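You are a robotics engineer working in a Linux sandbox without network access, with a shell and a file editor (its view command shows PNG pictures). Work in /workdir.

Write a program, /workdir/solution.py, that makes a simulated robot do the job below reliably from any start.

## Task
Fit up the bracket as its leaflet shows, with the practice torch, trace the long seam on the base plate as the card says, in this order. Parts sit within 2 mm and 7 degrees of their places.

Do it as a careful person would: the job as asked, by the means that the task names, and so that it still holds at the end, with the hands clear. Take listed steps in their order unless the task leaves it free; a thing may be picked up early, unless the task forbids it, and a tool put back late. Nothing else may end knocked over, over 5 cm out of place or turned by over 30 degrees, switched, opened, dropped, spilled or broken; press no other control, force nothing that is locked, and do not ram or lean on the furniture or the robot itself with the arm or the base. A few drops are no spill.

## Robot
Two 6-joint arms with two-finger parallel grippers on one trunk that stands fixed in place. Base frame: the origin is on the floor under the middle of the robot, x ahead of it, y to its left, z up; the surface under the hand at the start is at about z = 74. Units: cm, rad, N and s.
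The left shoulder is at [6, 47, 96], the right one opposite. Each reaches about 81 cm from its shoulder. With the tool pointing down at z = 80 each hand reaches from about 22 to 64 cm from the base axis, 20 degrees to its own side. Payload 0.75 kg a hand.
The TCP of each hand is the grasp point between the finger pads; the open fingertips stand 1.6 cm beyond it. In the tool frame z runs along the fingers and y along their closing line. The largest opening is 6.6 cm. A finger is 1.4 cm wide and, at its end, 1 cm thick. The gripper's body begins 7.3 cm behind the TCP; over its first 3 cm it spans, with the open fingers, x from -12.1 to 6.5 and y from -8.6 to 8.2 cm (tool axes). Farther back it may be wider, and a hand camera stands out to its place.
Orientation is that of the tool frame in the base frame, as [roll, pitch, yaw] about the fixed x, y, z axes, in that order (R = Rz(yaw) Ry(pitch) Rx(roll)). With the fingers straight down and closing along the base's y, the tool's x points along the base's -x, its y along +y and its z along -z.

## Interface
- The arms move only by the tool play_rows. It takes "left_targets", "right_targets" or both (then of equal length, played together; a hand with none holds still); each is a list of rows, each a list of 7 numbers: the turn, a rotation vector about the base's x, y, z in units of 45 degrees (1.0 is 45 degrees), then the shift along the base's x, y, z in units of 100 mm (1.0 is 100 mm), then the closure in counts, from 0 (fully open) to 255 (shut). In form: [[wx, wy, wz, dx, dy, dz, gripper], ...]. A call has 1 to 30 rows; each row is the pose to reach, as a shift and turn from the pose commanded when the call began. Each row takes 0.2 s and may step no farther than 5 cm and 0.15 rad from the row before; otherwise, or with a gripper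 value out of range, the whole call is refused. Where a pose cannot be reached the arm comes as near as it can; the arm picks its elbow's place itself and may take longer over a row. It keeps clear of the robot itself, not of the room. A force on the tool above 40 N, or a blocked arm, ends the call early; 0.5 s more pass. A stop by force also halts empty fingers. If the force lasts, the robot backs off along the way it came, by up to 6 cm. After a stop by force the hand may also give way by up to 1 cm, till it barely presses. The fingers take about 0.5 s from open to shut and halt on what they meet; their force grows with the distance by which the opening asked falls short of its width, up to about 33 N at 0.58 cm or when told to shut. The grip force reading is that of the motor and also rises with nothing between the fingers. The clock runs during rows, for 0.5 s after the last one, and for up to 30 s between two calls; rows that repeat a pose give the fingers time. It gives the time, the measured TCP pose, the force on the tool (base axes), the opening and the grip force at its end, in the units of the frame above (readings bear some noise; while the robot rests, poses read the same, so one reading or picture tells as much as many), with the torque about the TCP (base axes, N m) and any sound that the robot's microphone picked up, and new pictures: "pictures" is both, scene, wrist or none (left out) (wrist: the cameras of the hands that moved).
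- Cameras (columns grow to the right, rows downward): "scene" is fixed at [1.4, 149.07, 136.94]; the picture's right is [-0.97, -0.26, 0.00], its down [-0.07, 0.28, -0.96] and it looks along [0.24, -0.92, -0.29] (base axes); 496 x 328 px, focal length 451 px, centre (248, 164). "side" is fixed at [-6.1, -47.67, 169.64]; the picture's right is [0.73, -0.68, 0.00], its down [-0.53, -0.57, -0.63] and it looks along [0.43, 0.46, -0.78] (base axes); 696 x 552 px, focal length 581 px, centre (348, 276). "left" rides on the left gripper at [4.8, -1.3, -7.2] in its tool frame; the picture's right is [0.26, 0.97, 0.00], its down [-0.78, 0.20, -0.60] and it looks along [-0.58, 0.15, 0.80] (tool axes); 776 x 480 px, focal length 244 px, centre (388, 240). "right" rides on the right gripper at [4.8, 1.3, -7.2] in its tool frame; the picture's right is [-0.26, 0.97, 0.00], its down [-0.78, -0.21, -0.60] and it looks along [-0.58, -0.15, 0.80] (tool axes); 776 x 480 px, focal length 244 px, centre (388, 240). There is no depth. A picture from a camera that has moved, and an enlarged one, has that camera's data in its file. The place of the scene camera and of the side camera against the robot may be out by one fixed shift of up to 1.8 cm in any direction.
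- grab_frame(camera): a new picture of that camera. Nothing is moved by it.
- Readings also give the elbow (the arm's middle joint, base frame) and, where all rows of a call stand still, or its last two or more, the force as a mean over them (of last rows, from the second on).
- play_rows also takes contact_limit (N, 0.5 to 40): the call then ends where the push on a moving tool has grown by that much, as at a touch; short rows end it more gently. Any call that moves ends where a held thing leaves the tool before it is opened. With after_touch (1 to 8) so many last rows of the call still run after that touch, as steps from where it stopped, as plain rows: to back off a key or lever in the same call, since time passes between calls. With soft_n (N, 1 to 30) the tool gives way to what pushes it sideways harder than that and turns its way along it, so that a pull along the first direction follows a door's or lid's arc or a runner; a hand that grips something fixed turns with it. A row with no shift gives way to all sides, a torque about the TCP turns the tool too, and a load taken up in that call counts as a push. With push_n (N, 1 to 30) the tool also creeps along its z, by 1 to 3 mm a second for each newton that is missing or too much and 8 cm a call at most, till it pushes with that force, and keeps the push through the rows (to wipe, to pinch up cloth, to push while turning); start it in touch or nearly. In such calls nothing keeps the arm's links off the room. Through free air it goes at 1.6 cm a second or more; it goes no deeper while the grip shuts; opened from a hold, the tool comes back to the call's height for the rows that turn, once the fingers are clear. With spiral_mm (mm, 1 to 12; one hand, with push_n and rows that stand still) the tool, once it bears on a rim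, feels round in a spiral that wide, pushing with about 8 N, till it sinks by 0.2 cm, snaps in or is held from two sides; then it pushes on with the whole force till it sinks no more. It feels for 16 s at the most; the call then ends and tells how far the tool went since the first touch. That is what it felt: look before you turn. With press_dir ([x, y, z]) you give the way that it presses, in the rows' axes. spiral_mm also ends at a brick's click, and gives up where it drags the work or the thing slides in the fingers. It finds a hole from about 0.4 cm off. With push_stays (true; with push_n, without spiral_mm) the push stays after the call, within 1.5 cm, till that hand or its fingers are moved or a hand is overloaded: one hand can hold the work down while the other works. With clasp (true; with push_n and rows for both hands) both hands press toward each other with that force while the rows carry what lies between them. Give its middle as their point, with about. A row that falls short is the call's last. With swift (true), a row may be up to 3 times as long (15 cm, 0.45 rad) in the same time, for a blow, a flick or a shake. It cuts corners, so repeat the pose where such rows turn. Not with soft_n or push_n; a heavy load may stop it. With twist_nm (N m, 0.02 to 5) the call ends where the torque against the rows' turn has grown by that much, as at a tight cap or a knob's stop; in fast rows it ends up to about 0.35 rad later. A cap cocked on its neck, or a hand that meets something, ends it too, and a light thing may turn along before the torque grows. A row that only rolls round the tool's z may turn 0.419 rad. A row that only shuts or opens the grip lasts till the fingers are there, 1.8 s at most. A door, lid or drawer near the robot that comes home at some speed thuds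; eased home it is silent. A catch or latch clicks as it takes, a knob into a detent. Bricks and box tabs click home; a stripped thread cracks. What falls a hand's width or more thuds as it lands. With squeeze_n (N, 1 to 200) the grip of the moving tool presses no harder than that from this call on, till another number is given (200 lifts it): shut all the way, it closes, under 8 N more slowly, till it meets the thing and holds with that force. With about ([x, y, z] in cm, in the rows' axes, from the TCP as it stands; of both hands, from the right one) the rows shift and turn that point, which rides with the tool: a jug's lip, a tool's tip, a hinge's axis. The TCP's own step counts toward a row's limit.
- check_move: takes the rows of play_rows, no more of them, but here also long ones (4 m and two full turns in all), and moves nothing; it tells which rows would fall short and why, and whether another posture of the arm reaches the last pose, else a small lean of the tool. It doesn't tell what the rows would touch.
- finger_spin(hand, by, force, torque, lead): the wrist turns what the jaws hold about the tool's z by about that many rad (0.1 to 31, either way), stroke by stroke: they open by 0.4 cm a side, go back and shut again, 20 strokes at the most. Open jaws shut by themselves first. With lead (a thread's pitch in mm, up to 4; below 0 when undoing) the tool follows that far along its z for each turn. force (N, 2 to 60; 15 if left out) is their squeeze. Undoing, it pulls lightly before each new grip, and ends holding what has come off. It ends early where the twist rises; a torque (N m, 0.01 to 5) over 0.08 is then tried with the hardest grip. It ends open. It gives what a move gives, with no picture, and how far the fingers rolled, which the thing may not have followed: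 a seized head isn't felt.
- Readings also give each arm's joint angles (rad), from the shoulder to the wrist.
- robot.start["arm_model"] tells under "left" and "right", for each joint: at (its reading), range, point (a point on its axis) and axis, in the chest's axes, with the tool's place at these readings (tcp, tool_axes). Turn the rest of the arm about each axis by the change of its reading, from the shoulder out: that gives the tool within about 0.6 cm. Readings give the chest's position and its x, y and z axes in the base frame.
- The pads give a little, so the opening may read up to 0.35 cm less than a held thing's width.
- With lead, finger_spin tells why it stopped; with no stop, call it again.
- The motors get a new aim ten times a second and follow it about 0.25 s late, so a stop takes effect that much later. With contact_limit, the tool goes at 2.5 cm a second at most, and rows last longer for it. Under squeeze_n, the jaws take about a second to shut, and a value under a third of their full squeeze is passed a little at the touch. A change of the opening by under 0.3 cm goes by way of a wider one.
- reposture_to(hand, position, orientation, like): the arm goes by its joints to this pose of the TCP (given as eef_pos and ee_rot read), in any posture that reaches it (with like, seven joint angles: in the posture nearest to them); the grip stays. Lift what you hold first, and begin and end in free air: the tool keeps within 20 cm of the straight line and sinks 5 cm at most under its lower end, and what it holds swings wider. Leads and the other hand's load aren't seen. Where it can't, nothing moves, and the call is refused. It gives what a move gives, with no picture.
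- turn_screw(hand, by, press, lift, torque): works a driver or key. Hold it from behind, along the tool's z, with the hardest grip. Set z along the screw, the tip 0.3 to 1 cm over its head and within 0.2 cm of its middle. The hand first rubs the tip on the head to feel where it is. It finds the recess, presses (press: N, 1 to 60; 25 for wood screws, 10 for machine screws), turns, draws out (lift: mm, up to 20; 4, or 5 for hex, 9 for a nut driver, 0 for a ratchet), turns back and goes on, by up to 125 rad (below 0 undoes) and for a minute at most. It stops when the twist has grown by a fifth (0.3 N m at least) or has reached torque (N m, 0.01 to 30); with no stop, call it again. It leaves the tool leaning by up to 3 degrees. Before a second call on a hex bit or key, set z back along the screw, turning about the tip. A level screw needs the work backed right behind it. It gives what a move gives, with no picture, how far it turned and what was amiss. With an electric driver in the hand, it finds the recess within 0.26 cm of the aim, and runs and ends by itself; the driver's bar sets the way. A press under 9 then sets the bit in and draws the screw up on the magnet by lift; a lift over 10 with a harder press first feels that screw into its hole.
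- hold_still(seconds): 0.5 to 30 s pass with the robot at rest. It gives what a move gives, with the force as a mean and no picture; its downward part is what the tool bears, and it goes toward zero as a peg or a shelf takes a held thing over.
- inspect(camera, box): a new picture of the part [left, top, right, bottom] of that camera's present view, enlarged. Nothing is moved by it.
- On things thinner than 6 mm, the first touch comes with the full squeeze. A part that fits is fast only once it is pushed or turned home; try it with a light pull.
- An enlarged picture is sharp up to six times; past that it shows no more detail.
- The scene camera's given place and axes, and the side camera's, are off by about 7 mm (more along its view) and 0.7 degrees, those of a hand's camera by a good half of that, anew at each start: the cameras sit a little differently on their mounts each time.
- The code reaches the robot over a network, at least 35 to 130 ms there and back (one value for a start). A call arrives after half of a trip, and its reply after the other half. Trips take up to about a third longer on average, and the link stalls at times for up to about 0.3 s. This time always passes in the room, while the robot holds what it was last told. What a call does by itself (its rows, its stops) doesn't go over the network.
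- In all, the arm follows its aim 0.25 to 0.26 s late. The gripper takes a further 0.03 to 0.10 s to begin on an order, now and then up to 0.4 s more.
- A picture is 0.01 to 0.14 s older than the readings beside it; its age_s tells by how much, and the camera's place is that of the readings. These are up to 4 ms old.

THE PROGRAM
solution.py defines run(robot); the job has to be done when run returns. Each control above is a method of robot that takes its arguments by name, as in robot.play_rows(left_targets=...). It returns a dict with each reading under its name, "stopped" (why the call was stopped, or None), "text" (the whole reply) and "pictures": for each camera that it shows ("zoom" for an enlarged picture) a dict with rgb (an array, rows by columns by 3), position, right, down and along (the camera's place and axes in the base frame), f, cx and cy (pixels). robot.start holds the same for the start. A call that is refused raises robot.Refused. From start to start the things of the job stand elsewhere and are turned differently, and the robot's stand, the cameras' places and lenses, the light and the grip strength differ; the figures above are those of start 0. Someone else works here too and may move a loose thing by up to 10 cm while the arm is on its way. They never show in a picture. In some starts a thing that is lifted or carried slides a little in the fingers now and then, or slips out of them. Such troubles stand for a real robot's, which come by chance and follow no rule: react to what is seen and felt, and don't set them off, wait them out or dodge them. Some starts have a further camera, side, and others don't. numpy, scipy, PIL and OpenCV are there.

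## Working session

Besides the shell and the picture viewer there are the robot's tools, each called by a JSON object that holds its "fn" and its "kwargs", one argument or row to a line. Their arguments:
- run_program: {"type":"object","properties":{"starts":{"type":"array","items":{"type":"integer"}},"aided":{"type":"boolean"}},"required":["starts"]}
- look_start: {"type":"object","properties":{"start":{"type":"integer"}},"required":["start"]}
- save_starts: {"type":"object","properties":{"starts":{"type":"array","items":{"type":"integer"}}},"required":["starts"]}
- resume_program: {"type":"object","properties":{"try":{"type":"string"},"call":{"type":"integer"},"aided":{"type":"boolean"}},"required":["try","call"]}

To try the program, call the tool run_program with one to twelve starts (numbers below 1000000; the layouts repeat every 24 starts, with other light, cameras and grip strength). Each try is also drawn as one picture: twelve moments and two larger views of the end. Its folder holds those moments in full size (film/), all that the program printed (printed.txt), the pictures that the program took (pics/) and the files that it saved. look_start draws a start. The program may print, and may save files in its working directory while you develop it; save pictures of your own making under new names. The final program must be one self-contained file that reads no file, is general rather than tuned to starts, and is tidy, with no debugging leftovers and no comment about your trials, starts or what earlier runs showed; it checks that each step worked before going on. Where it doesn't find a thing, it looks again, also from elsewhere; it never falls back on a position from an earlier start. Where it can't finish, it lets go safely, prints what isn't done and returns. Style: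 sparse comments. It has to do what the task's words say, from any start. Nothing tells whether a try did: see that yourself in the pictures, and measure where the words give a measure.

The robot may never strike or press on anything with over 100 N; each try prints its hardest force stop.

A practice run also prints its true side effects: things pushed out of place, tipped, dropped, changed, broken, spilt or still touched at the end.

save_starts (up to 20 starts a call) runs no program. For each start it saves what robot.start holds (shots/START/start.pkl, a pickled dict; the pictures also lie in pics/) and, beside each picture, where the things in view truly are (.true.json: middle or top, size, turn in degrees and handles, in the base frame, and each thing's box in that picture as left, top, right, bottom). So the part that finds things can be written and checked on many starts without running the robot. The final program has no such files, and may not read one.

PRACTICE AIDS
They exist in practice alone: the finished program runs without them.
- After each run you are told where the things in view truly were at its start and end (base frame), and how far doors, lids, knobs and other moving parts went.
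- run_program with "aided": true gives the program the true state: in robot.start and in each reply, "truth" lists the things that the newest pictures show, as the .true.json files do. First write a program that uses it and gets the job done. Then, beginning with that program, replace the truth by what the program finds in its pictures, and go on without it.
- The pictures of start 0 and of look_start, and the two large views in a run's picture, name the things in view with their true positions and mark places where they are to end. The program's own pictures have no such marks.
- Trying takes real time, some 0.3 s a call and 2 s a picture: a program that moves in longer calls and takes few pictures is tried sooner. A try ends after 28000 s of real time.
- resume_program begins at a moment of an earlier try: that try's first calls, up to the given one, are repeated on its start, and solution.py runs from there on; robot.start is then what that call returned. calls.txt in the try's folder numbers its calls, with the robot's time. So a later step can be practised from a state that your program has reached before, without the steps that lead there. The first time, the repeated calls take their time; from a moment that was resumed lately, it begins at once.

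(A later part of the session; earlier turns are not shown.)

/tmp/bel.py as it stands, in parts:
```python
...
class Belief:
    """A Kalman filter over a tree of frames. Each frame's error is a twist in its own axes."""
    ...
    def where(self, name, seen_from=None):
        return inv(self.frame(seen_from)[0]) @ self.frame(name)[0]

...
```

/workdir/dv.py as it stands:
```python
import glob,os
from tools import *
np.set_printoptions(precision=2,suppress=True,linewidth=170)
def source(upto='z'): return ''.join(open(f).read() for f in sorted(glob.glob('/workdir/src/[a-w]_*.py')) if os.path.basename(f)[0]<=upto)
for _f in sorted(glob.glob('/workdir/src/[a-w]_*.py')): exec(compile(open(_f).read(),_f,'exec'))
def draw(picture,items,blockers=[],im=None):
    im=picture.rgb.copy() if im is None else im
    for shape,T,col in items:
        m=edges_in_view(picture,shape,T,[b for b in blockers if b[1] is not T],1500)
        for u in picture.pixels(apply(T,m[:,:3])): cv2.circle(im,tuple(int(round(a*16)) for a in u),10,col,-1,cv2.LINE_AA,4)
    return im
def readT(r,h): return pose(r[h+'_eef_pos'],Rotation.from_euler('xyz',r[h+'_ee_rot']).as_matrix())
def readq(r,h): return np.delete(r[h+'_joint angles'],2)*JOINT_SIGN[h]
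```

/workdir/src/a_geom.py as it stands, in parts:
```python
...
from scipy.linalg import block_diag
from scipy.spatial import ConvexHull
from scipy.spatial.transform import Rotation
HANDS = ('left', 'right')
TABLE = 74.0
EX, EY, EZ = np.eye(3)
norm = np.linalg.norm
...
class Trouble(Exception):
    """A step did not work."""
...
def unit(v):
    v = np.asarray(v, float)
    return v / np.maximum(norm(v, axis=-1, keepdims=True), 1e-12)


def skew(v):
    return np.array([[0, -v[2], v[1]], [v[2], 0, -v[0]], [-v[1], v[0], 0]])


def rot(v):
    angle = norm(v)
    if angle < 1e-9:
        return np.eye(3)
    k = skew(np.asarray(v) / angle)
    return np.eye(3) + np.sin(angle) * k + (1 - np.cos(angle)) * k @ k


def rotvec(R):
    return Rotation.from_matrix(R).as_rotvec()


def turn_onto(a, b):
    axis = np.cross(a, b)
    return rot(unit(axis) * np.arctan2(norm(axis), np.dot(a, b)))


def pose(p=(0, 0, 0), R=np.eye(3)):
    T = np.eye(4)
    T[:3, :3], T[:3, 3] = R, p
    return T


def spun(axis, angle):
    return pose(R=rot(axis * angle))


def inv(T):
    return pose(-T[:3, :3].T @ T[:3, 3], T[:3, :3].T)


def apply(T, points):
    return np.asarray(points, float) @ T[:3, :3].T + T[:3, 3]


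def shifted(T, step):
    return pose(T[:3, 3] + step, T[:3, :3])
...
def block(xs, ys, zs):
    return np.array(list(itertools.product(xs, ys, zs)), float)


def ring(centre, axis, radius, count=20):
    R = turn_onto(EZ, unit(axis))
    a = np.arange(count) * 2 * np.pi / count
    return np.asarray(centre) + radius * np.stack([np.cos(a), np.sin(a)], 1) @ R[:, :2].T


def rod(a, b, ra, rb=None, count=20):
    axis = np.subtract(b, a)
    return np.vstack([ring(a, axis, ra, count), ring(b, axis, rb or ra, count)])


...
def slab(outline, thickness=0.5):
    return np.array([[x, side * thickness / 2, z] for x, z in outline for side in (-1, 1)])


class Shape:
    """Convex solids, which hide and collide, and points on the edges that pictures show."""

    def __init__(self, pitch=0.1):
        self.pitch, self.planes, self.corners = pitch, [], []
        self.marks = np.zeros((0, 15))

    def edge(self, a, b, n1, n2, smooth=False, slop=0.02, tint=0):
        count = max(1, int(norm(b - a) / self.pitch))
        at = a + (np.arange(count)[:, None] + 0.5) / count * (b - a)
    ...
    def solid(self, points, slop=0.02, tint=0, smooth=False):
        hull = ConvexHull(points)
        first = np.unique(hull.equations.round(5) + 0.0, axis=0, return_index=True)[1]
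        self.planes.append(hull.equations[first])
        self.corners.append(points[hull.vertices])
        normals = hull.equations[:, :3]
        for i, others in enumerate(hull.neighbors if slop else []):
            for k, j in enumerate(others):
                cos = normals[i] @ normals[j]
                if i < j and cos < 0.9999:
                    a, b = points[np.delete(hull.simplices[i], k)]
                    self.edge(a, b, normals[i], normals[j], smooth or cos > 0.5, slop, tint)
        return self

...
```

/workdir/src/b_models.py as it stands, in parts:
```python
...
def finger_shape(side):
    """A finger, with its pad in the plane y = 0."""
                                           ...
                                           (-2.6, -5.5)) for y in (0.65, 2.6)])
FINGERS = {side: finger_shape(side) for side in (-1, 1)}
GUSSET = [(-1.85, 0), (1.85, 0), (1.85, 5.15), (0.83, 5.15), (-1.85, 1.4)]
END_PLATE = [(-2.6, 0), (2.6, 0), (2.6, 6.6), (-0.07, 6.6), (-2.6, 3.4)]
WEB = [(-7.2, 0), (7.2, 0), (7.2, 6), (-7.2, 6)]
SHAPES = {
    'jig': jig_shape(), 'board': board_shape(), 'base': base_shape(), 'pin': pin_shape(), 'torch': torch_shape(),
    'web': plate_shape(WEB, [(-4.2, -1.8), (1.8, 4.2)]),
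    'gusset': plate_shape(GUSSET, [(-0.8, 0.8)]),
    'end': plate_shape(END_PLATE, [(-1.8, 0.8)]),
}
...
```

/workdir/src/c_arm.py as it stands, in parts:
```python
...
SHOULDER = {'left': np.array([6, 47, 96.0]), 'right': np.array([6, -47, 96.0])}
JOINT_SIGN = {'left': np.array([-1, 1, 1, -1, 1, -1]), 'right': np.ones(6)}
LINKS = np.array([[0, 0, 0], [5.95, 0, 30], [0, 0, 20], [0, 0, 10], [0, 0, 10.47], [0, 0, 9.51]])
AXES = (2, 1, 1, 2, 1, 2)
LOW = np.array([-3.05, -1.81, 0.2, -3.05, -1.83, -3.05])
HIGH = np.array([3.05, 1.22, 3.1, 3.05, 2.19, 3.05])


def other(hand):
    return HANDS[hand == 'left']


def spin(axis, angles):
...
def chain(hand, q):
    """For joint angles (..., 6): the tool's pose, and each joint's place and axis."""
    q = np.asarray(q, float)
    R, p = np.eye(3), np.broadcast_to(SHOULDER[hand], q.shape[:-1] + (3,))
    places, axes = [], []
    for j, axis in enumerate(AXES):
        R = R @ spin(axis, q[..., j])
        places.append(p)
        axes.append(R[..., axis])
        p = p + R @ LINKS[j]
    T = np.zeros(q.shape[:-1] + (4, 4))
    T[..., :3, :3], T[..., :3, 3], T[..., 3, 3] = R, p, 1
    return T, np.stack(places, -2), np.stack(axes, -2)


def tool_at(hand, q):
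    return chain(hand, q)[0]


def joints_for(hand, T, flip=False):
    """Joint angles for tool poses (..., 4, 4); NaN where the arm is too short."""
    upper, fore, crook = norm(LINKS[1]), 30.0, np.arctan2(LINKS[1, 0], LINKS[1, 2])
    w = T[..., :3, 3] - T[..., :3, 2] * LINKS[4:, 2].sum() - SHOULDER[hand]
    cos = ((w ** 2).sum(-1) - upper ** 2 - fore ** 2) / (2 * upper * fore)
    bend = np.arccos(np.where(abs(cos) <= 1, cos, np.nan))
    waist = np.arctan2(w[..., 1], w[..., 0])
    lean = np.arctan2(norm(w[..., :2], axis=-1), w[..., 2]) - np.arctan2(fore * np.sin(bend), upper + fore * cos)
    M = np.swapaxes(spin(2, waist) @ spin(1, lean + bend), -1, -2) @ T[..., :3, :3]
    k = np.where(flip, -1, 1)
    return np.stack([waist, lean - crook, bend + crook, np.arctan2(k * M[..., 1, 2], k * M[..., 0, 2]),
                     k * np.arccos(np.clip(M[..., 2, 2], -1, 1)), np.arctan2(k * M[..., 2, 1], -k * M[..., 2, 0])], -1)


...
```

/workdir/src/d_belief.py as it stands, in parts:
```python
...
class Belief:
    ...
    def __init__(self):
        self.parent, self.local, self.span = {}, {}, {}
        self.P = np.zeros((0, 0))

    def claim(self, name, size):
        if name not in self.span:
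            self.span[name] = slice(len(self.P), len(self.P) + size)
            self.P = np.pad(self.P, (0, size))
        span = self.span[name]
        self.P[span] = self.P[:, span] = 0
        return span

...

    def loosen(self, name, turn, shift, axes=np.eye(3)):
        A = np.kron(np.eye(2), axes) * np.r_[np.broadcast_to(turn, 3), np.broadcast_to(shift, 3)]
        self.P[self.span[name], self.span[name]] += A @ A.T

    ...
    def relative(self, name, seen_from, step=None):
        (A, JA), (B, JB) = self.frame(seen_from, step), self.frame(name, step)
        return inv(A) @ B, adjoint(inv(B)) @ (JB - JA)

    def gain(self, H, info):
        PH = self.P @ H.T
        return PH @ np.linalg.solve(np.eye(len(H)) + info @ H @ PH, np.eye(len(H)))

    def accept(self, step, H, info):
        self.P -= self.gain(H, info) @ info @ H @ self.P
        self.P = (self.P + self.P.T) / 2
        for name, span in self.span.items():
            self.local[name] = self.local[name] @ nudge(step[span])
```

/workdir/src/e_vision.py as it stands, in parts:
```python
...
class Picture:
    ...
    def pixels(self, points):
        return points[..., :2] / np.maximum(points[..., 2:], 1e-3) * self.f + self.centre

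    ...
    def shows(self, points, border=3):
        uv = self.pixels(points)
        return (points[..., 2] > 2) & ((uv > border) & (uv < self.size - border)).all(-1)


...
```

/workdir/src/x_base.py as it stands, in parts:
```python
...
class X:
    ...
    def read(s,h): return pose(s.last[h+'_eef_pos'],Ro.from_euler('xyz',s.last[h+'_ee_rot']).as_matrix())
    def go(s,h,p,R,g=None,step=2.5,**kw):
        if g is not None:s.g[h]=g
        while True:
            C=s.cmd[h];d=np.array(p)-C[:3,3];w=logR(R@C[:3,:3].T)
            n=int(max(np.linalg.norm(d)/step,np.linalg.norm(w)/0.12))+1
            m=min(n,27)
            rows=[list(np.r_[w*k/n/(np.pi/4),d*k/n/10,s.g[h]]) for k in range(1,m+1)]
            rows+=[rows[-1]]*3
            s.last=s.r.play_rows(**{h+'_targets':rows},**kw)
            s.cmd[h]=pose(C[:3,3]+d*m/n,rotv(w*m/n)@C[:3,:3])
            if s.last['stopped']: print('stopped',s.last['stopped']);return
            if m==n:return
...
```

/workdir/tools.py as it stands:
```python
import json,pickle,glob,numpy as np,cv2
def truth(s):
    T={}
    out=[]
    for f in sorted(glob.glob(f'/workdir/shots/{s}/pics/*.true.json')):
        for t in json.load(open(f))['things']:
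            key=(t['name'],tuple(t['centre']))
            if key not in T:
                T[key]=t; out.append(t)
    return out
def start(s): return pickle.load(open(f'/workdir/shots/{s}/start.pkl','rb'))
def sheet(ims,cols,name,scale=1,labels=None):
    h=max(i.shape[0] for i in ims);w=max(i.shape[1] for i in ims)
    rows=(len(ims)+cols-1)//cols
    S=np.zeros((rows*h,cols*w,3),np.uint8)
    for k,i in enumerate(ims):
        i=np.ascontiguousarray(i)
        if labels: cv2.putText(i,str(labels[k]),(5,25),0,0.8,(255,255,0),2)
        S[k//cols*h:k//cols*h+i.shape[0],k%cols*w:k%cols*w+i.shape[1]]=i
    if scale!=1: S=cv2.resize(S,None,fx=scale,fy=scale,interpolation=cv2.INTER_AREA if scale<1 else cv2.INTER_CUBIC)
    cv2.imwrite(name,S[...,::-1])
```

View /tmp/a.png

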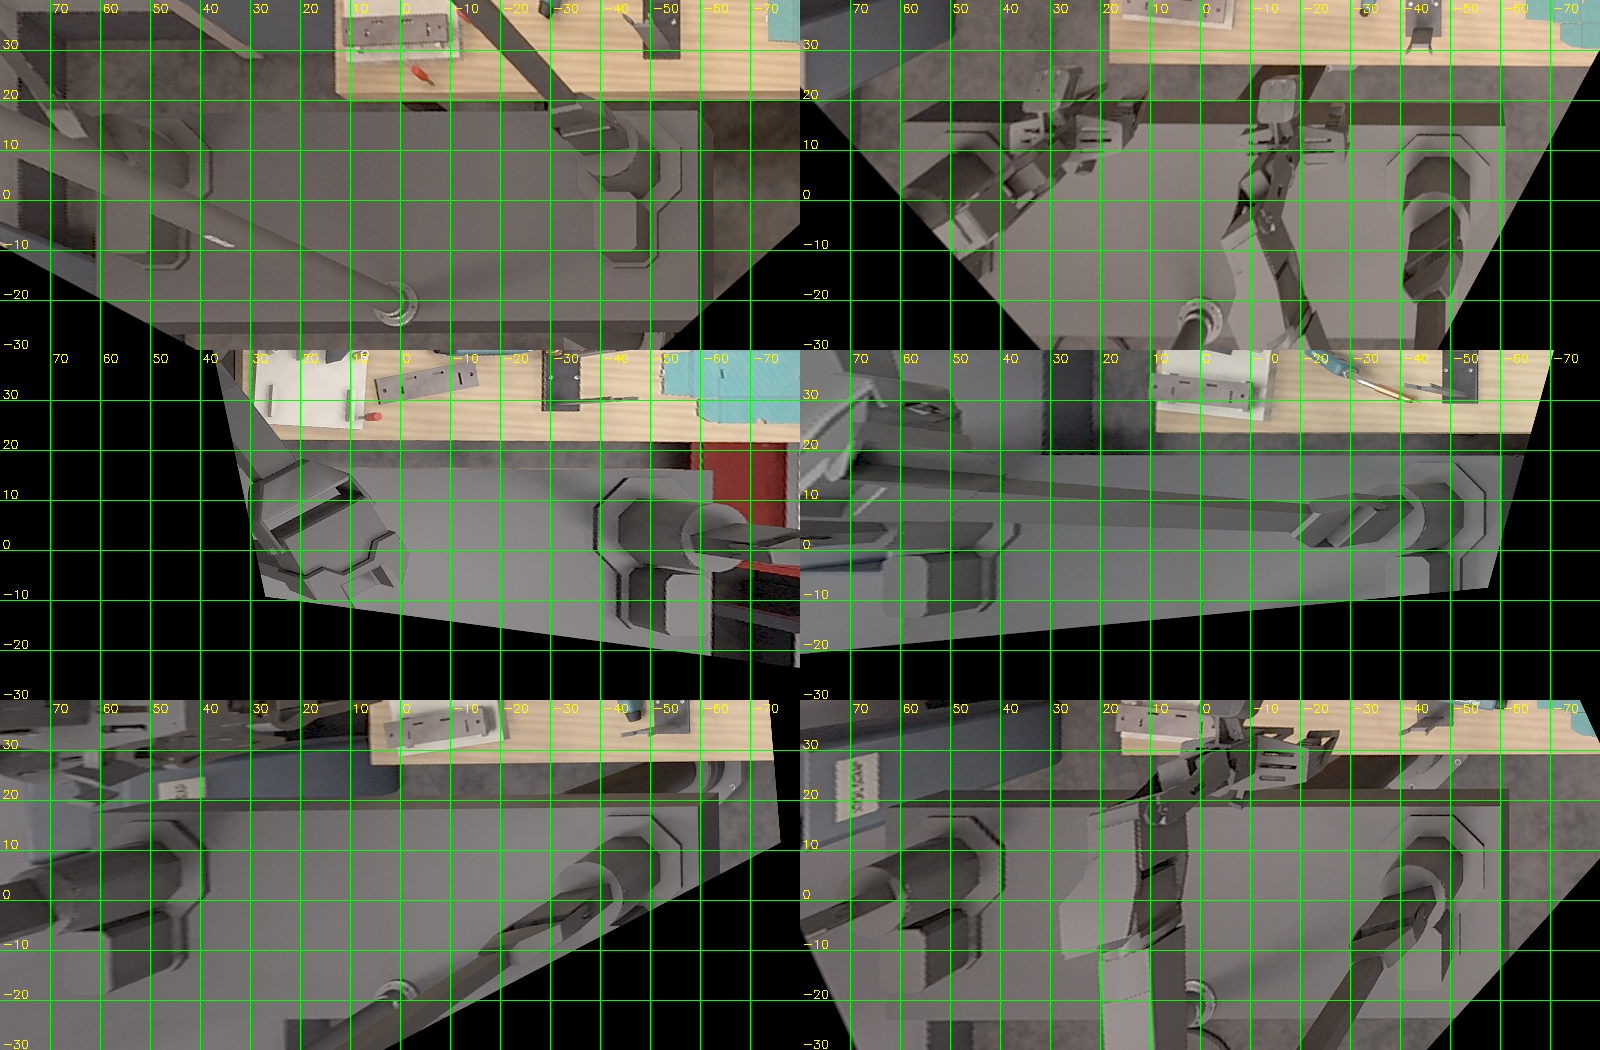

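```bash
cd /workdir && python3 - <<'E'
import re
p='src/a_geom.py';s=open(p).read()
s=s[:s.index('def skew')]+'''def skew(v):
    return np.cross(np.eye(3), np.asarray(v)[..., None, :])


def rot(v):
    angle, k = norm(v, axis=-1)[..., None, None], skew(unit(v))
    return np.eye(3) + np.sin(angle) * k + (1 - np.cos(angle)) * k @ k


def rotvec(R):
    return Rotation.from_matrix(R).as_rotvec()


def turn_onto(a, b):
    axis = np.cross(a, b) + 1e-9 * np.cross(a, [0.6, 0.7, 0.4])
    return rot(unit(axis) * np.arctan2(norm(axis), np.dot(a, b)))


def pose(p=(0, 0, 0), R=np.eye(3)):
    T = np.zeros(np.broadcast_shapes(np.shape(p)[:-1], R.shape[:-2]) + (4, 4))
    T[..., :3, :3], T[..., :3, 3], T[..., 3, 3] = R, p, 1
    return T


def spun(axis, angles):
    return pose(R=rot(np.multiply.outer(angles, axis)))


def inv(T):
    R = np.swapaxes(T[..., :3, :3], -1, -2)
    return pose(-(R @ T[..., :3, 3:])[..., 0], R)


def apply(T, points):
    turned = np.asarray(points, float) @ np.swapaxes(T[..., :3, :3], -1, -2)
    return turned + (T[..., None, :3, 3] if np.ndim(points) > 1 else T[..., :3, 3])


def shifted(T, step):
    return pose(T[..., :3, 3] + step, T[..., :3, :3])


def nudge(twist):
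    return pose(twist[..., 3:], rot(twist[..., :3]))


def twist_of(T):
    return np.r_[rotvec(T[:3, :3]), T[:3, 3]]


def adjoint(T):
    A = np.zeros((6, 6))
    A[:3, :3] = A[3:, 3:] = T[:3, :3]
    A[3:, :3] = skew(T[:3, 3]) @ T[:3, :3]
    return A


def gap(A, B):
    """Distance and angle between poses."""
    cos = ((A[..., :3, :3] * B[..., :3, :3]).sum((-1, -2)) - 1) / 2
    return norm(A[..., :3, 3] - B[..., :3, 3], axis=-1), np.arccos(np.clip(cos, -1, 1))


def between(A, B, count):
    """Poses on the straight way from A (left out) to B."""
    share = np.arange(1, count + 1)[:, None] / count
    R = rot(share * rotvec(B[:3, :3] @ A[:3, :3].T)) @ A[:3, :3]
    return pose(A[:3, 3] + share * (B[:3, 3] - A[:3, 3]), R)


def tool_axes(along, closing):
    x = unit(np.cross(closing, along))
    z = np.broadcast_to(unit(along), x.shape)
    return np.stack([x, np.cross(z, x), z], -1)


def grid(*values):
    return np.array(list(itertools.product(*values)), float)


'''+s[s.index('def ring('):]
s=s.replace('''        self.marks = np.zeros((0, 15))
''','''        self.marks, self.faces = np.zeros((0, 15)), []
''').replace('''        first = np.unique(hull.equations.round(5) + 0.0, axis=0, return_index=True)[1]
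        self.planes.append(hull.equations[first])
        self.corners.append(points[hull.vertices])
''','''        planes = np.vstack([hull.equations, np.c_[np.eye(3), -points.max(0)], np.c_[-np.eye(3), points.min(0)]])
        self.planes.append(planes[np.unique(planes.round(5) + 0.0, axis=0, return_index=True)[1]])
        self.corners = np.vstack([self.corners, points[hull.vertices]])
        self.faces.extend(points[hull.simplices])
''').replace("self.pitch, self.planes, self.corners = pitch, [], []","self.pitch, self.planes, self.corners = pitch, [], np.zeros((0, 3))")
s+='''
    def skin(self, spacing):
        """Points all over the surface, the outermost first."""
        points = [self.corners]
        for face in self.faces:
            count = int(norm(face - np.roll(face, 1, 0), axis=1).max() / spacing * 2) + 1
            points.append(np.array([[i, j, count - i - j] for i in range(count + 1) for j in range(count + 1 - i)]) @ face / count)
        points = np.vstack(points)
        first = len(self.corners)
        points[first:] = points[first:][np.argsort(-norm(points[first:] - points.mean(0), axis=1))]
        tree, keep = KDTree(points), np.ones(len(points), bool)
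        for i in range(len(points)):
            if keep[i]:
                keep[tree.query_ball_point(points[i], spacing * 0.8)] = False
                keep[i] = True
        return points[keep]
'''
s=s.replace('from scipy.spatial import ConvexHull','from scipy.spatial import ConvexHull, KDTree')
open(p,'w').write(s)
p='src/b_models.py';s=open(p).read().replace('block(','grid(');open(p,'w').write(s)
p='src/c_arm.py';s=open(p).read()
s=s.replace('''    T = np.zeros(q.shape[:-1] + (4, 4))
    T[..., :3, :3], T[..., :3, 3], T[..., 3, 3] = R, p, 1
    return T, np.stack''','''    return pose(p, R), np.stack''')
s+='''

def gravity(T, places, axes):
    """The torque (N m) that the arm's weight puts on each joint."""
    centres = np.concatenate([(places[..., 1:, :] + places[..., :-1, :]) / 2, apply(T, [[-1.2, 0, -9.5]])], -2)
    beyond = np.triu(np.ones((6, 6))) * MASSES
    moments = beyond @ centres - beyond.sum(1)[:, None] * places
    return (axes * np.cross(moments, -0.0981 * EZ)).sum(-1)


def tool_error(hand, q, errors):
    """The twist from the tool as read to the true tool, for error parameters (..., 36) of unit spread."""
    T, places, axes = chain(hand, q)
    load = gravity(T, places, axes)
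    offset, give, play, lean, stand, mount = np.moveaxis(errors.reshape(errors.shape[:-1] + (6, 6)), -2, 0)
    slip = (0.015 * offset + give * (load - [0, 7, 3.3, 0, 0, 0]) * [0, 0.002, 0.003, 0.02, 0.02, 0.02]
            + play * np.tanh(load / 0.05) * [0, 0, 0, 0.01, 0.01, 0.01])
    turn = ((slip + 0.02 * lean)[..., None] * axes).sum(-2) + 0.025 * stand[..., :3]
    shift = (slip[..., None] * np.cross(axes, T[..., None, :3, 3] - places)).sum(-2) + 0.6 * stand[..., 3:]
    own = np.stack([turn, shift], -2) @ T[..., :3, :3]
    return own.reshape(own.shape[:-2] + (6,)) + mount * [0.02, 0.02, 0.035, 0.2, 0.2, 0.2]


def joint_lag(hand, q, way):
    """How far the command leads a joint that comes to rest after turning that way."""
    load = gravity(*chain(hand, q))
    return way * (FRICTION + FRICTION_PER_LOAD * abs(load)) - SAG * load
'''
s=s.replace('''HIGH = np.array([3.05, 1.22, 3.1, 3.05, 2.19, 3.05])
''','''HIGH = np.array([3.05, 1.22, 3.1, 3.05, 2.19, 3.05])
MASSES = np.array([0, 0.8, 0.32, 0.41, 0.12, 0.7])
FRICTION = np.array([0.003, 0.003, 0.002, 0.002, 0.003, 0.002])
FRICTION_PER_LOAD = np.array([0, 0.0018, 0.0014, 0, 0, 0])
SAG = np.array([0, 0.0027, 0.0018, 0, 0, 0])
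''')
open(p,'w').write(s)
p='src/d_belief.py';s=open(p).read()
s=s.replace("self.parent, self.local, self.span = {}, {}, {}","self.parent, self.local, self.span, self.values = {}, {}, {}, {}")
s=s.replace('''    def loosen(''','''    def fix(self, name, parent, T):
        self.parent[name], self.local[name] = parent, T

    def unknowns(self, name, size):
        span = self.claim(name, size)
        self.P[span, span], self.values[name] = np.eye(size), np.zeros(size)

    def rewrite(self, name, J):
        """The frame's error becomes J times the present errors."""
        span, rows = self.span[name], J @ self.P
        self.P[span], self.P[:, span] = rows, rows.T
        self.P[span, span] = rows @ J.T

    def attach(self, name, parent):
        T, J = self.relative(name, parent)
        self.rewrite(name, J)
        self.fix(name, parent, T)

    def loosen(''')
s=s[:s.index('        for name, span in self.span.items():')]+'''        for name, span in self.span.items():
            if name in self.values:
                self.values[name] += step[span]
            else:
                self.local[name] = self.local[name] @ nudge(step[span])

    def measure(self, H, miss, spread):
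        info = np.diag(np.broadcast_to(spread, len(H)) ** -2.0)
        self.accept(self.gain(H, info) @ info @ miss, H, info)

    def spread(self, name, seen_from, point=(0, 0, 0)):
        """Covariance of a point of one frame, as seen from another, in the first one's axes."""
        H = (adjoint(pose(-np.asarray(point, float))) @ self.relative(name, seen_from)[1])[3:]
        return H @ self.P @ H.T
'''
open(p,'w').write(s)
E
cat > t1.py <<'E'
from dv import *
for p in ([50,-18,88],[36,-25,90]):
    q=joints_for('right',pose(p,np.diag([-1.,1,-1])));print(q,gravity(*chain('right',q)),joint_lag('right',q,1)*1e3,joint_lag('right',q,-1)*1e3)
print(tool_error('right',q,np.eye(36)).shape,tool_error('right',np.array([q,q]),np.ones(36)).shape,skew([1,2,3]))
F=tool_error('right',q,np.eye(36));print(np.sqrt((F**2).sum(0)))
import time;t=time.time();print({k:len(s.skin(0.7)) for k,s in SHAPES.items() if k not in('jig','board')},time.time()-t)
E
python3 t1.py
```

```text
[0.58 0.69 1.13 0.   1.32 0.58] [0.   8.21 3.69 0.04 0.07 0.  ] [ 3.   -4.39  0.53  2.    3.    2.  ] [ -3.   -39.93 -13.79  -2.    -3.    -2.  ]
[0.63 0.17 1.91 0.   1.06 0.63] [0.   5.43 3.33 0.04 0.07 0.  ] [ 3.   -1.89  0.67  2.    3.    2.  ] [ -3.   -27.43 -12.65  -2.    -3.    -2.  ]
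(36, 6) (2, 6) [[ 0. -3.  2.]
 [ 3.  0. -1.]
 [-2.  1.  0.]]
[0.05 0.05 0.06 0.89 0.89 0.94]
{'base': 712, 'pin': 45, 'torch': 561, 'web': 457, 'gusset': 84, 'end': 173} 0.24400925636291504
```

```bash
cd /workdir && cat > t1.py <<'E'
from dv import *
L=pickle.load(open(f'runs/009_start22/log.pkl','rb'))
for half in (0,1):
  R=[]
  for n,q,a,b,f in L[half*70:half*70+70]:
    T,P,A=chain('right',a);J=np.cross(A,T[:3,3]-P)/100
    R.append(np.r_[(q-a)*1e3,f,J@f])
  R=np.array(R);R=R[np.argsort(R[:,1])];print(R[::5,:12])
E
python3 t1.py
```

```text
[[  2.8  -52.03 -13.48  -2.04   5.29   1.21  -0.1   -1.4   -2.6   -0.58   1.46   1.  ]
 [  2.61 -48.72   5.64   3.56  -5.87  -4.84   6.     4.7   -1.2    0.16  -0.21  -1.9 ]
 [ -0.89 -46.37 -19.86   1.49  -0.61  -6.92  -0.9   -0.4   -2.2    0.11   1.24   0.89]
 [ -4.29 -44.07 -17.68   5.74   3.31   2.89   0.9    1.1   -0.4    0.23   0.09  -0.27]
 [  2.63 -36.12   4.35   3.31  -2.29  -2.53   4.8    3.4    0.6    0.03  -0.91  -1.86]
 [  2.77 -32.79 -14.91  -2.62   0.35  -4.59  -1.9   -1.7   -1.    -0.19   0.77   1.  ]
 [  4.09 -25.39 -19.63  -1.64   0.34  -2.29  -2.9   -1.9   -1.3    0.02   1.03   1.36]
 [ -4.63 -19.78 -17.44   6.13  -2.78  -2.96  -2.5   -1.    -0.8    0.27   0.65   0.97]
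 [ -1.36 -16.27  -2.14   0.84   8.4    2.83   2.4    0.6    0.4   -0.47  -0.41  -0.75]
 [ -4.02 -13.63   4.85  -2.16  -4.06  -6.59   2.1    1.9    2.2    0.22  -1.43  -1.42]
 [  2.49 -11.57   0.73   5.    -0.36  -0.78  -0.2   -0.2    0.6   -0.03  -0.29  -0.09]
 [  4.61  -9.09 -14.15  -3.37   7.4    1.68  -4.6   -3.2   -0.3    0.08   0.71   1.65]
 [ -2.6   -5.87  -0.5   -0.46   4.92   2.69   1.2    1.     0.7    0.09  -0.54  -0.65]
 [  0.89  -4.1   -6.17   6.05   5.77  -3.35   1.5    1.2    1.     0.07  -0.7   -0.82]]
[[ -0.76 -39.42  -0.38  -0.71  -2.     9.94   1.6    1.4   -1.2    0.09   0.31  -0.43]
 [ -4.61 -37.03   4.79   2.45   4.58   0.29   3.4    2.4   -1.2   -0.01   0.16  -1.16]
 [ -1.32 -34.86   2.85  -4.28  -2.48   3.61   3.7    2.7    0.4    0.    -0.46  -1.71]
 [  1.63 -32.32  -1.58   5.57  -6.98  -6.31   2.9    1.9   -1.2   -0.07   0.19  -0.92]
 [ -4.22 -29.06 -13.89   1.66   1.72  -0.65  -0.8   -1.2   -2.    -0.18   0.82   0.97]
 [  4.38 -26.83  -2.48   1.94  -7.28  -4.77   2.     0.8    0.2   -0.2   -0.21  -0.78]
 [  0.39 -17.68 -13.76  -0.48  -1.36   4.59  -1.4   -1.7   -1.    -0.19   0.51   1.  ]
 [  2.86 -13.68 -16.94   2.67   2.07  -1.82  -1.9   -2.2   -1.    -0.22   0.56   1.26]
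 [ -0.54  -8.19   3.1   -2.89   4.15   2.39   1.     0.5    0.7   -0.07  -0.33  -0.56]
 [ -3.87  -6.6    3.22  -1.63  -6.8    0.05   1.7    0.9    1.1   -0.09  -0.54  -0.96]
 [  3.76  -5.35 -13.61   1.79  -5.83   3.24  -3.    -2.8    0.3   -0.14   0.18   1.37]
 [ -3.2   -3.07   2.25   2.96  -6.88   1.88  -0.3    0.8    1.6    0.31  -0.61  -0.49]
 [ -7.95  -1.38   2.06   4.64  -3.12  -2.49   0.5    1.2    1.1    0.25  -0.48  -0.67]
 [ -2.43  -0.27 -13.06   1.19  -1.12   4.36  -1.6   -2.1    0.2   -0.3    0.12   0.85]]
```

```bash
cd /workdir && python3 - <<'E'
p='src/c_arm.py';s=open(p).read()
a=s.index('def joints_for');b=s.index('def gravity')
s=s[:a]+'''def joints_for(hand, T):
    """Joint angles for tool poses (..., 4, 4); NaN where the arm is too short."""
    upper, fore, crook = norm(LINKS[1]), 30.0, np.arctan2(LINKS[1, 0], LINKS[1, 2])
    w = T[..., :3, 3] - T[..., :3, 2] * LINKS[4:, 2].sum() - SHOULDER[hand]
    cos = ((w ** 2).sum(-1) - upper ** 2 - fore ** 2) / (2 * upper * fore)
    bend = np.arccos(np.where(abs(cos) <= 1, cos, np.nan))
    waist = np.arctan2(w[..., 1], w[..., 0])
    lean = np.arctan2(norm(w[..., :2], axis=-1), w[..., 2]) - np.arctan2(fore * np.sin(bend), upper + fore * cos)
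    M = np.swapaxes(spin(2, waist) @ spin(1, lean + bend), -1, -2) @ T[..., :3, :3]
    return np.stack([waist, lean - crook, bend + crook, np.arctan2(M[..., 1, 2], M[..., 0, 2]),
                     np.arccos(np.clip(M[..., 2, 2], -1, 1)), np.arctan2(M[..., 2, 1], -M[..., 2, 0])], -1)


def leeway(q):
    """How far the joints stay from their limits and from the stretched postures; below 0 out of reach."""
    return np.nan_to_num(np.minimum(q - LOW, HIGH - q).min(-1), nan=-1)


'''+s[b:]
s=s.replace('''LOW = np.array([-3.05, -1.81, 0.2, -3.05, -1.83, -3.05])
HIGH = np.array([3.05, 1.22, 3.1, 3.05, 2.19, 3.05])''','''LOW = np.array([-2.0, -1.2, 0.42, -2.8, 0.12, -3.0])
HIGH = np.array([2.0, 1.2, 2.9, 2.8, 2.15, 3.0])''')
s=s.replace('''JOINT_SIGN = {'left': np.array([-1, 1, 1, -1, 1, -1]), 'right': np.ones(6)}
''','')
open(p,'w').write(s)
p='dv.py';s=open(p).read()
s=s.replace("def readq(r,h): return np.delete(r[h+'_joint angles'],2)*JOINT_SIGN[h]","def readq(r,h): return joints_for(h,readT(r,h))")
open(p,'w').write(s)
E
cat > src/f_body.py <<'E'


# ---------------------------------------------------------------- the robot's bulk

def palm_shape(side):
    s = Shape().solid(np.vstack([grid((-3.9, 3.5), (-2.5, 2.5), (-10.5, -7.3)),
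                                 grid((-2.4, 2.4), (-8.3, 8.3), (-10.5, -7.3))]), None)
    s.solid(rod([0, 0, -10.5], [0, 0, -22.5], 3.7, count=8), None)
    s.solid(slab([(-12.1, -12.3), (-10.8, -9.8), (-6.3, -11.4), (-3.8, -11.5), (-3.8, -14), (-7.5, -14.4)], 4.6), None)
    return s.solid(grid((3.5, 6.6), (0.2 * side, 2.6 * side), (-10.2, -7.6)), None)


PALM = {'left': palm_shape(-1), 'right': palm_shape(1)}
PALM_SKIN = {hand: PALM[hand].skin(1.8) for hand in HANDS}
FINGER_SKIN = FINGER_BULK[1].skin(0.7)
LIMB = Shape().solid(rod([0, 0, -2], [0, 0, 31], 4.6, count=8), None)
FOREARM_SKIN = np.vstack([ring([0, 0, z], EZ, 4.6, 6) for z in range(6, 31, 4)])
STAND = Shape().solid(grid((-24, 18.5), (-61, 61), (70, 83.5)), None)
for _hand in HANDS:
    STAND.solid(rod(SHOULDER[_hand] - 13 * EZ, SHOULDER[_hand] + 4 * EZ, 10, 7, 8), None)
MOST_OPEN = 6.6


def hand_skin(hand, opening):
    finger = FINGER_SKIN + EY * opening / 2
    return np.vstack([finger, finger * [1, -1, 1], PALM_SKIN[hand]])


def hand_bulk(hand, T, opening):
    return [(PALM[hand], T)] + [(FINGER_BULK[k], T @ pose(EY * k * opening / 2)) for k in (-1, 1)]


def limbs(hand, q):
    """Poses of the upper arm and the forearm."""
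    _, places, axes = chain(hand, q)
    return [pose(places[..., a, :], tool_axes(places[..., b, :] - places[..., a, :], axes[..., 1, :]))
            for a, b in ((1, 2), (2, 4))]


def distances(points, obstacles, most, floor=TABLE):
    """How far points (..., 3) are from the floor and the obstacles, up to a bound; below 0 inside."""
    flat = points.reshape(-1, 3).astype('f4')
    result = np.minimum(flat[:, 2] - floor, most)
    for shape, T in obstacles:
        corners = apply(T, shape.corners)
        low, high = corners.min(0) - most, corners.max(0) + most
        near = np.flatnonzero(flat[:, 2] < high[2])
        near = near[((flat[near] > low) & (flat[near] < high)).all(1)]
        if len(near):
            local = apply(inv(T), flat[near]).T
            result[near] = np.min([result[near]] + [(p[:, :3] @ local + p[:, 3:]).max(0) for p in shape.planes], 0)
    return result.reshape(points.shape[:-1])
E
cat > src/g_rig.py <<'E'


# ---------------------------------------------------------------- moving the arms

class Arm:
    """One arm's readings, and the lead that its commands need over its sticking joints."""

    def __init__(self, hand, reply):
        self.hand, self.closure, self.way = hand, 0, np.ones(6)
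        self.read(reply)
        self.aim = self.q + joint_lag(hand, self.q, self.way)

    def read(self, reply):
        self.pose = pose(reply[self.hand + '_eef_pos'], Rotation.from_euler('xyz', reply[self.hand + '_ee_rot']).as_matrix())
        self.q = joints_for(self.hand, self.pose)
        if np.isnan(self.q).any():
            self.q = np.delete(reply[self.hand + '_joint angles'], 2) * ([-1, 1, 1, -1, 1, -1] if self.hand == 'left' else 1)
        self.width = reply[self.hand + '_width']
        self.force = np.array(reply[self.hand + '_contact_force'])

    def aims_for(self, path):
        """Joint commands that take the arm along a path, a row each, and the way that each joint turns in them."""
        bias = self.aim - self.q - joint_lag(self.hand, self.q, self.way)
        aims, ways, way, turned = [self.aim], [], self.way, self.q
        for q in path:
            way = np.where((q - turned) * way < -0.0006, -way, way)
            turned = np.where((q - turned) * way > 0, q, turned)
            aim, last = q + joint_lag(self.hand, q, way) + bias, aims[-1]
            shift, turn = gap(*tool_at(self.hand, [aim, last]))
            count = int(max(shift / 4.5, turn / 0.12)) + 1
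            aims.extend(np.linspace(last, aim, count + 1)[1:])
            ways.extend([way] * count)
        return aims[1:], ways


class Rig:
    def __init__(self, robot):
        self.robot, self.belief, self.rng = robot, Belief(), np.random.default_rng(0)
        self.arms = {hand: Arm(hand, robot.start) for hand in HANDS}
        self.things = []
        self.where = self.belief.where
        for hand, arm in self.arms.items():
            self.belief.unknowns(hand + ' errors', 36)
            self.belief.put(hand, None, arm.pose, *WOBBLE)
            self.belief.rewrite(hand, self.error_map(hand, 1, tool_error(hand, arm.q, np.eye(36)).T))
            for q in USUAL_POSTURES * ([-1, 1, 1, -1, 1, -1] if hand == 'left' else 1):
                self.belief.measure(self.error_map(hand, 0, tool_error(hand, q, np.eye(36)).T)[3:], np.zeros(3), 0.8)
        self.take_readings(robot.start)

    def error_map(self, hand, keep, F):
        J = np.zeros((6, len(self.belief.P)))
        J[:, self.belief.span[hand]], J[:, self.belief.span[hand + ' errors']] = keep * np.eye(6), F
        return J

    def take_readings(self, reply):
        for hand, arm in self.arms.items():
            before, wobble = arm.q, self.wobble(hand)
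            arm.read(reply)
            keep = self.likeness(before, arm.q)
            F, F_before = (tool_error(hand, q, np.eye(36)).T for q in (arm.q, before))
            self.belief.fix(hand, None, arm.pose @ nudge(F @ self.belief.values[hand + ' errors'] + keep * wobble))
            self.belief.rewrite(hand, self.error_map(hand, keep, F - keep * F_before))
            self.belief.loosen(hand, *np.sqrt(1 - keep ** 2) * WOBBLE)
            for k in (-1, 1):
                self.belief.fix(f'{hand} finger {k}', hand, pose(EY * k * arm.width / 2))

    @staticmethod
    def likeness(a, b):
        return np.exp(-norm(a - b, axis=-1) / 0.8 - 0.002)

    def wobble(self, hand):
        """What is known of the tool's error here, beyond what its parameters tell."""
        arm = self.arms[hand]
        return twist_of(inv(arm.pose) @ self.where(hand)) - tool_error(hand, arm.q, self.belief.values[hand + ' errors'])

    def error_at(self, hand, q):
        near = self.likeness(q, self.arms[hand].q)[..., None]
        return nudge(tool_error(hand, q, self.belief.values[hand + ' errors']) + near * self.wobble(hand))

    def true_pose(self, hand, q):
        return tool_at(hand, q) @ self.error_at(hand, q)

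    def joints(self, hand, T, rounds=2):
        """The readings at which the tool truly is at these poses."""
        shape, T = T.shape[:-2], T.reshape(-1, 4, 4)
        q = joints_for(hand, T @ inv(self.error_at(hand, self.arms[hand].q)))
        for _ in range(rounds):
            ok = leeway(q) > -0.3
            q[ok] = joints_for(hand, T[ok] @ inv(self.error_at(hand, q[ok])))
        return q.reshape(shape + (6,))

    def held(self, hand):
        return next((name for name in self.things if self.belief.parent[name] == hand), None)

    def scenery(self, skip=()):
        return [(STAND, np.eye(4))] + [(shape_of(name), self.where(name)) for name in self.things
                                      if name not in skip and self.belief.parent[name] not in HANDS]

    def arm_bulk(self, hand, skip=()):
        arm, load = self.arms[hand], self.held(hand)
        bulk = hand_bulk(hand, self.where(hand), arm.width) + [(LIMB, T) for T in limbs(hand, arm.q)]
        return bulk + ([(shape_of(load), self.where(load))] if load and load not in skip else [])

    def obstacles(self, hand, skip=()):
        return self.scenery(skip) + self.arm_bulk(other(hand), skip)

    def skin(self, hand):
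        load, skin = self.held(hand), hand_skin(hand, self.arms[hand].width)
        return np.vstack([skin, apply(self.where(load, hand), SKINS[kind_of(load)])]) if load else skin

    def room(self, hand, q, skin, obstacles, most=2.5):
        """The least clearance of hand and forearm in each of the postures (N, 6)."""
        if len(q) > 400:
            return np.concatenate([self.room(hand, part, skin, obstacles, most) for part in np.array_split(q, 2)])
        T, forearm = self.true_pose(hand, q), limbs(hand, q)[1]
        points = np.concatenate([apply(T, skin), apply(forearm, FOREARM_SKIN)], 1)
        own = apply(inv(forearm) @ T, skin[norm(skin[:, :2], axis=1) > 6])
        own = norm(own - np.clip(own[..., 2:], 0, 26) * EZ, axis=-1) - 3
        return np.minimum(distances(points, obstacles, most).min(1, initial=most), own.min(1, initial=most))

    def play(self, hand, path, **options):
        """Follow joint readings, one a row. Gives the last reply."""
        arm = self.arms[hand]
        aims, ways = arm.aims_for(path)
        for first in range(0, len(aims), 25):
            part = slice(first, first + 25)
            start, poses = tool_at(hand, arm.aim), tool_at(hand, aims[part])
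            rows = np.c_[rotvec(poses[:, :3, :3] @ start[:3, :3].T) / (np.pi / 4), (poses[:, :3, 3] - start[:3, 3]) / 10,
                         np.full(len(poses), arm.closure)]
            before = arm.q
            reply = self.robot.play_rows(**{hand + '_targets': rows.tolist()}, **options)
            self.take_readings(reply)
            arm.aim, arm.way = aims[part][-1], ways[part][-1]
            if reply['stopped'] or 'push_n' in options:
                arm.way = np.where(abs(arm.q - before) > 0.002, np.sign(arm.q - before), arm.way)
                arm.aim = arm.q + joint_lag(hand, arm.q, arm.way)
            if reply['stopped']:
                break
        return reply

    def line(self, hand, start, goal, step=1.0):
        shift, turn = gap(start, goal)
        return self.joints(hand, between(start, goal, int(max(shift, turn * 25) / step) + 1))

    def slide(self, hand, goal, step=1.0, **options):
        """Move the tool in a straight line."""
        path = self.line(hand, self.where(hand), goal, step)
        if leeway(path).min() < -0.1:
            raise Trouble(f'the {hand} hand cannot reach there')
        return self.play(hand, path, **options)

    def settle(self, hand, goal, point=(0, 0, 0), tolerance=0.04, tries=6):
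        """Creep till that point of the tool is where the goal puts it. Gives what is still missing."""
        arm, point = self.arms[hand], np.asarray(point, float)
        for attempt in range(tries + 1):
            T = self.where(hand)
            miss = np.r_[rotvec(goal[:3, :3] @ T[:3, :3].T), apply(goal, point) - apply(T, point)]
            if attempt == tries or (norm(miss[3:] * [1, 1, 0.5]) < tolerance and norm(miss[:3]) < 0.015 + tolerance / 20):
                return norm(miss[3:])
            _, places, axes = chain(hand, arm.q)
            weights = np.array([4, 4, 4, 1, 1, 0.5])
            J = np.c_[axes, np.cross(axes, apply(T, point) - places)].T * weights[:, None]
            step = np.linalg.solve(J.T @ J + 0.02 * np.eye(6), J.T @ (miss * weights))
            if -0.006 < step[1] * arm.way[1] < 0:
                J[:, 1] = 0
                step = np.linalg.solve(J.T @ J + 0.02 * np.eye(6), J.T @ (miss * weights))
            count = int(norm(miss[3:]) / 0.6) + 1
            self.play(hand, arm.q + step * np.minimum(1, np.arange(1, count + 3)[:, None] / count))

    def grip(self, hand, opening, **options):
        self.arms[hand].closure = round(255 * (1 - min(opening / MOST_OPEN, 1)))
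        rows = [[0, 0, 0, 0, 0, 0, self.arms[hand].closure]] * 4
        reply = self.robot.play_rows(**{hand + '_targets': rows}, **options)
        self.take_readings(reply)
        return self.arms[hand].width

    def steps(self, hand, a, b):
        shift, turn = gap(*tool_at(hand, [a, b]))
        return np.linspace(a, b, int(max(shift / 2.2, turn / 0.085, abs(a - b).max() / 0.085)) + 2)[1:]

    def route(self, hand, goal):
        """A path of joint readings to the goal that keeps clear of everything, or None."""
        start, skin, obstacles = self.arms[hand].q, self.skin(hand), self.obstacles(hand)
        ends = self.true_pose(hand, np.array([start, goal]))
        end_room = self.room(hand, np.array([start, goal]), skin, obstacles)

        def clear(path):
            away = norm(self.true_pose(hand, path)[:, None, :3, 3] - ends[:, :3, 3], axis=-1)
            need = np.minimum(2.0, (end_room - 0.25 + 0.15 * away).min(1))
            return self.room(hand, path, skin, obstacles) >= need

        ups = [shifted(T, way * d) for T in ends for way in (EZ, -T[:3, 2], unit(SHOULDER[hand] + 25 * EZ - T[:3, 3]))
               for d in (4, 9, 16)]
        blends = start + (goal - start) * self.rng.uniform(0, 1, (90, 6))
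        blends += self.rng.normal(size=blends.shape) * [0.3, 0.3, 0.3, 0.3, 0.3, 0.3] - [0, 0.2, 0, 0, 0, 0]
        nodes = np.vstack([self.joints(hand, np.array(ups)), blends])
        nodes = nodes[leeway(nodes) > 0]
        nodes = np.vstack([start, goal, nodes[clear(nodes)]])
        lengths = norm((nodes[:, None] - nodes) * [2.5, 2.5, 2, 1, 1, 0.5], axis=-1) + 0.15
        checked = set()
        for _ in range(400):
            before = dijkstra(lengths, indices=1, return_predecessors=True)[1]
            if before[0] < 0:
                break
            order = [0]
            while order[-1] != 1:
                order.append(before[order[-1]])
            for a, b in zip(order, order[1:]):
                if (a, b) not in checked and not clear(self.steps(hand, nodes[a], nodes[b])).all():
                    lengths[a, b] = lengths[b, a] = 0
                    break
                checked.add((a, b))
            else:
                return np.vstack([self.steps(hand, nodes[a], nodes[b]) for a, b in zip(order, order[1:])])
        return None

    def travel(self, hand, goal):
        path = self.route(hand, goal)
        if path is None:
            raise Trouble(f'no free way for the {hand} arm')
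        stopped = self.play(hand, np.vstack([path, path[-1]]))['stopped']
        if stopped:
            raise Trouble(f'the {hand} arm was stopped: {stopped}')
E
python3 - <<'E'
p='/workdir/src/a_geom.py';s=open(p).read()
s=s.replace('from scipy.spatial import','from scipy.sparse.csgraph import dijkstra\nfrom scipy.spatial import');open(p,'w').write(s)
p='/workdir/src/c_arm.py';s=open(p).read()
s=s.replace('''SAG = np.array([0, 0.0027, 0.0018, 0, 0, 0])
''','''SAG = np.array([0, 0.0027, 0.0018, 0, 0, 0])
WOBBLE = np.array([0.004, 0.08])
USUAL_POSTURES = np.array([[0.6, 0.7, 1.1, 0, 1.3, 0.6], [0.7, 0.1, 1.7, 0, 1.3, 0.7]])
''');open(p,'w').write(s)
p='/workdir/src/b_models.py';s=open(p).read()
s=s.replace('''FINGERS = {side: finger_shape(side) for side in (-1, 1)}
''','''FINGERS = {side: finger_shape(side) for side in (-1, 1)}
FINGER_BULK = {side: Shape().solid(np.array([[x, y * side, z] for z, xs, ys in (
    (1.6, (-0.3, 0.95), (0, 0.5)), (0, (-0.7, 1.15), (0, 1.0)), (-3.5, (-1.9, 1.9), (0.5, 2.3)),
    (-5.5, (-2.6, 2.7), (0.65, 2.6)), (-7.3, (-2.6, 2.3), (0.65, 2.6))) for x in xs for y in ys]), None) for side in (-1, 1)}
''')
s+='''SKINS = {kind: SHAPES[kind].skin(0.9) for kind in ('base', 'pin', 'torch', 'web', 'gusset', 'end')}


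def kind_of(name):
    return name.split()[0]


def shape_of(name):
    return SHAPES[kind_of(name)]
'''
open(p,'w').write(s)
E
cat > src/h_eyes.py <<'E'


# ---------------------------------------------------------------- looking

class Eyes(Rig):
    def __init__(self, robot):
        super().__init__(robot)
        self.lenses = {camera: Picture(camera, data) for camera, data in robot.start['pictures'].items()}
        for camera, lens in self.lenses.items():
            if camera in HANDS:
                self.belief.put(camera + ' camera', camera, inv(self.arms[camera].pose) @ lens.given, 0.005, 0.35)
            else:
                self.belief.put(camera + ' camera', None, lens.given, 0.009, 0.9)

    def box_round(self, camera, point, span, eye=None):
        """The part of a camera's view that shows about that many cm round a point, or None."""
        lens = self.lenses[camera]
        local = apply(inv(self.where(camera + ' camera') if eye is None else eye), point)
        if not lens.shows(local, 8):
            return None
        half = lens.size / 2 * np.clip(span * lens.f / local[2] / lens.size[1], 1 / 6, 1)
        middle = np.clip(lens.pixels(local), half, lens.size - half)
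        return [int(v) for v in np.r_[middle - half, middle + half]]

    def picture(self, camera, box=None):
        if box is None or box[2] - box[0] > 0.9 * self.lenses[camera].size[0]:
            return Picture(camera, self.robot.grab_frame(camera=camera)['pictures'][camera])
        return Picture(camera, self.robot.inspect(camera=camera, box=box)['pictures']['zoom'])

    def screens(self, camera, step=None):
        """All that may hide something from a camera: name, and shape, pose and margin."""
        def seen(name):
            return self.belief.relative(name, camera + ' camera', step)[0]
        found = [(name, (shape_of(name), seen(name), -0.015)) for name in self.things]
        for hand, arm in self.arms.items():
            margin = 0.12 if hand == camera else 0.25
            found += [(f'{hand} finger {k}', (FINGERS[k][1], seen(f'{hand} finger {k}'), margin)) for k in (-1, 1)]
            if hand != camera:
                found += [(hand, (PALM[hand], seen(hand), 0.2))]
                found += [(hand, (LIMB, seen(None) @ T, 0)) for T in limbs(hand, arm.q)]
        return found

    def observe(self, picture, names, least=0.5):
        """Fit the named things to a picture, leaving out those that it does not bear out. Gives their shares."""
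        shapes = {name: FINGERS[int(name.split()[-1])][0] if 'finger' in name else shape_of(name) for name in names}
        found = {}
        while shapes:
            shares, update = fit(self.belief, picture, shapes, lambda step: self.screens(picture.camera, step), self.rng)
            found.update({name: share for name, (share, _) in shares.items()})
            if not shares:
                break
            worst = min(shares, key=shares.get)
            if found[worst] >= least:
                self.belief.accept(*update)
                break
            del shapes[worst]
        return found

    def look(self, camera, names, point=None, span=12):
        box = None if point is None else self.box_round(camera, point, span)
        return self.observe(self.picture(camera, box), names) if point is None or box else {}

    def calibrate(self, hand):
        """Find how the hand's camera sits, by the fingers' edges."""
        names = [f'{hand} finger {k}' for k in (-1, 1)]
        self.look(hand, names)
        return self.look(hand, names, apply(self.where(hand), [0, 0, -1]), 6)
E
python3 -c "
from dv import *
print(len(FINGER_SKIN),len(PALM_SKIN['left']),{k:len(v) for k,v in SKINS.items()})"
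```

```text
247 296 {'base': 409, 'pin': 35, 'torch': 325, 'web': 221, 'gusset': 40, 'end': 84}
```

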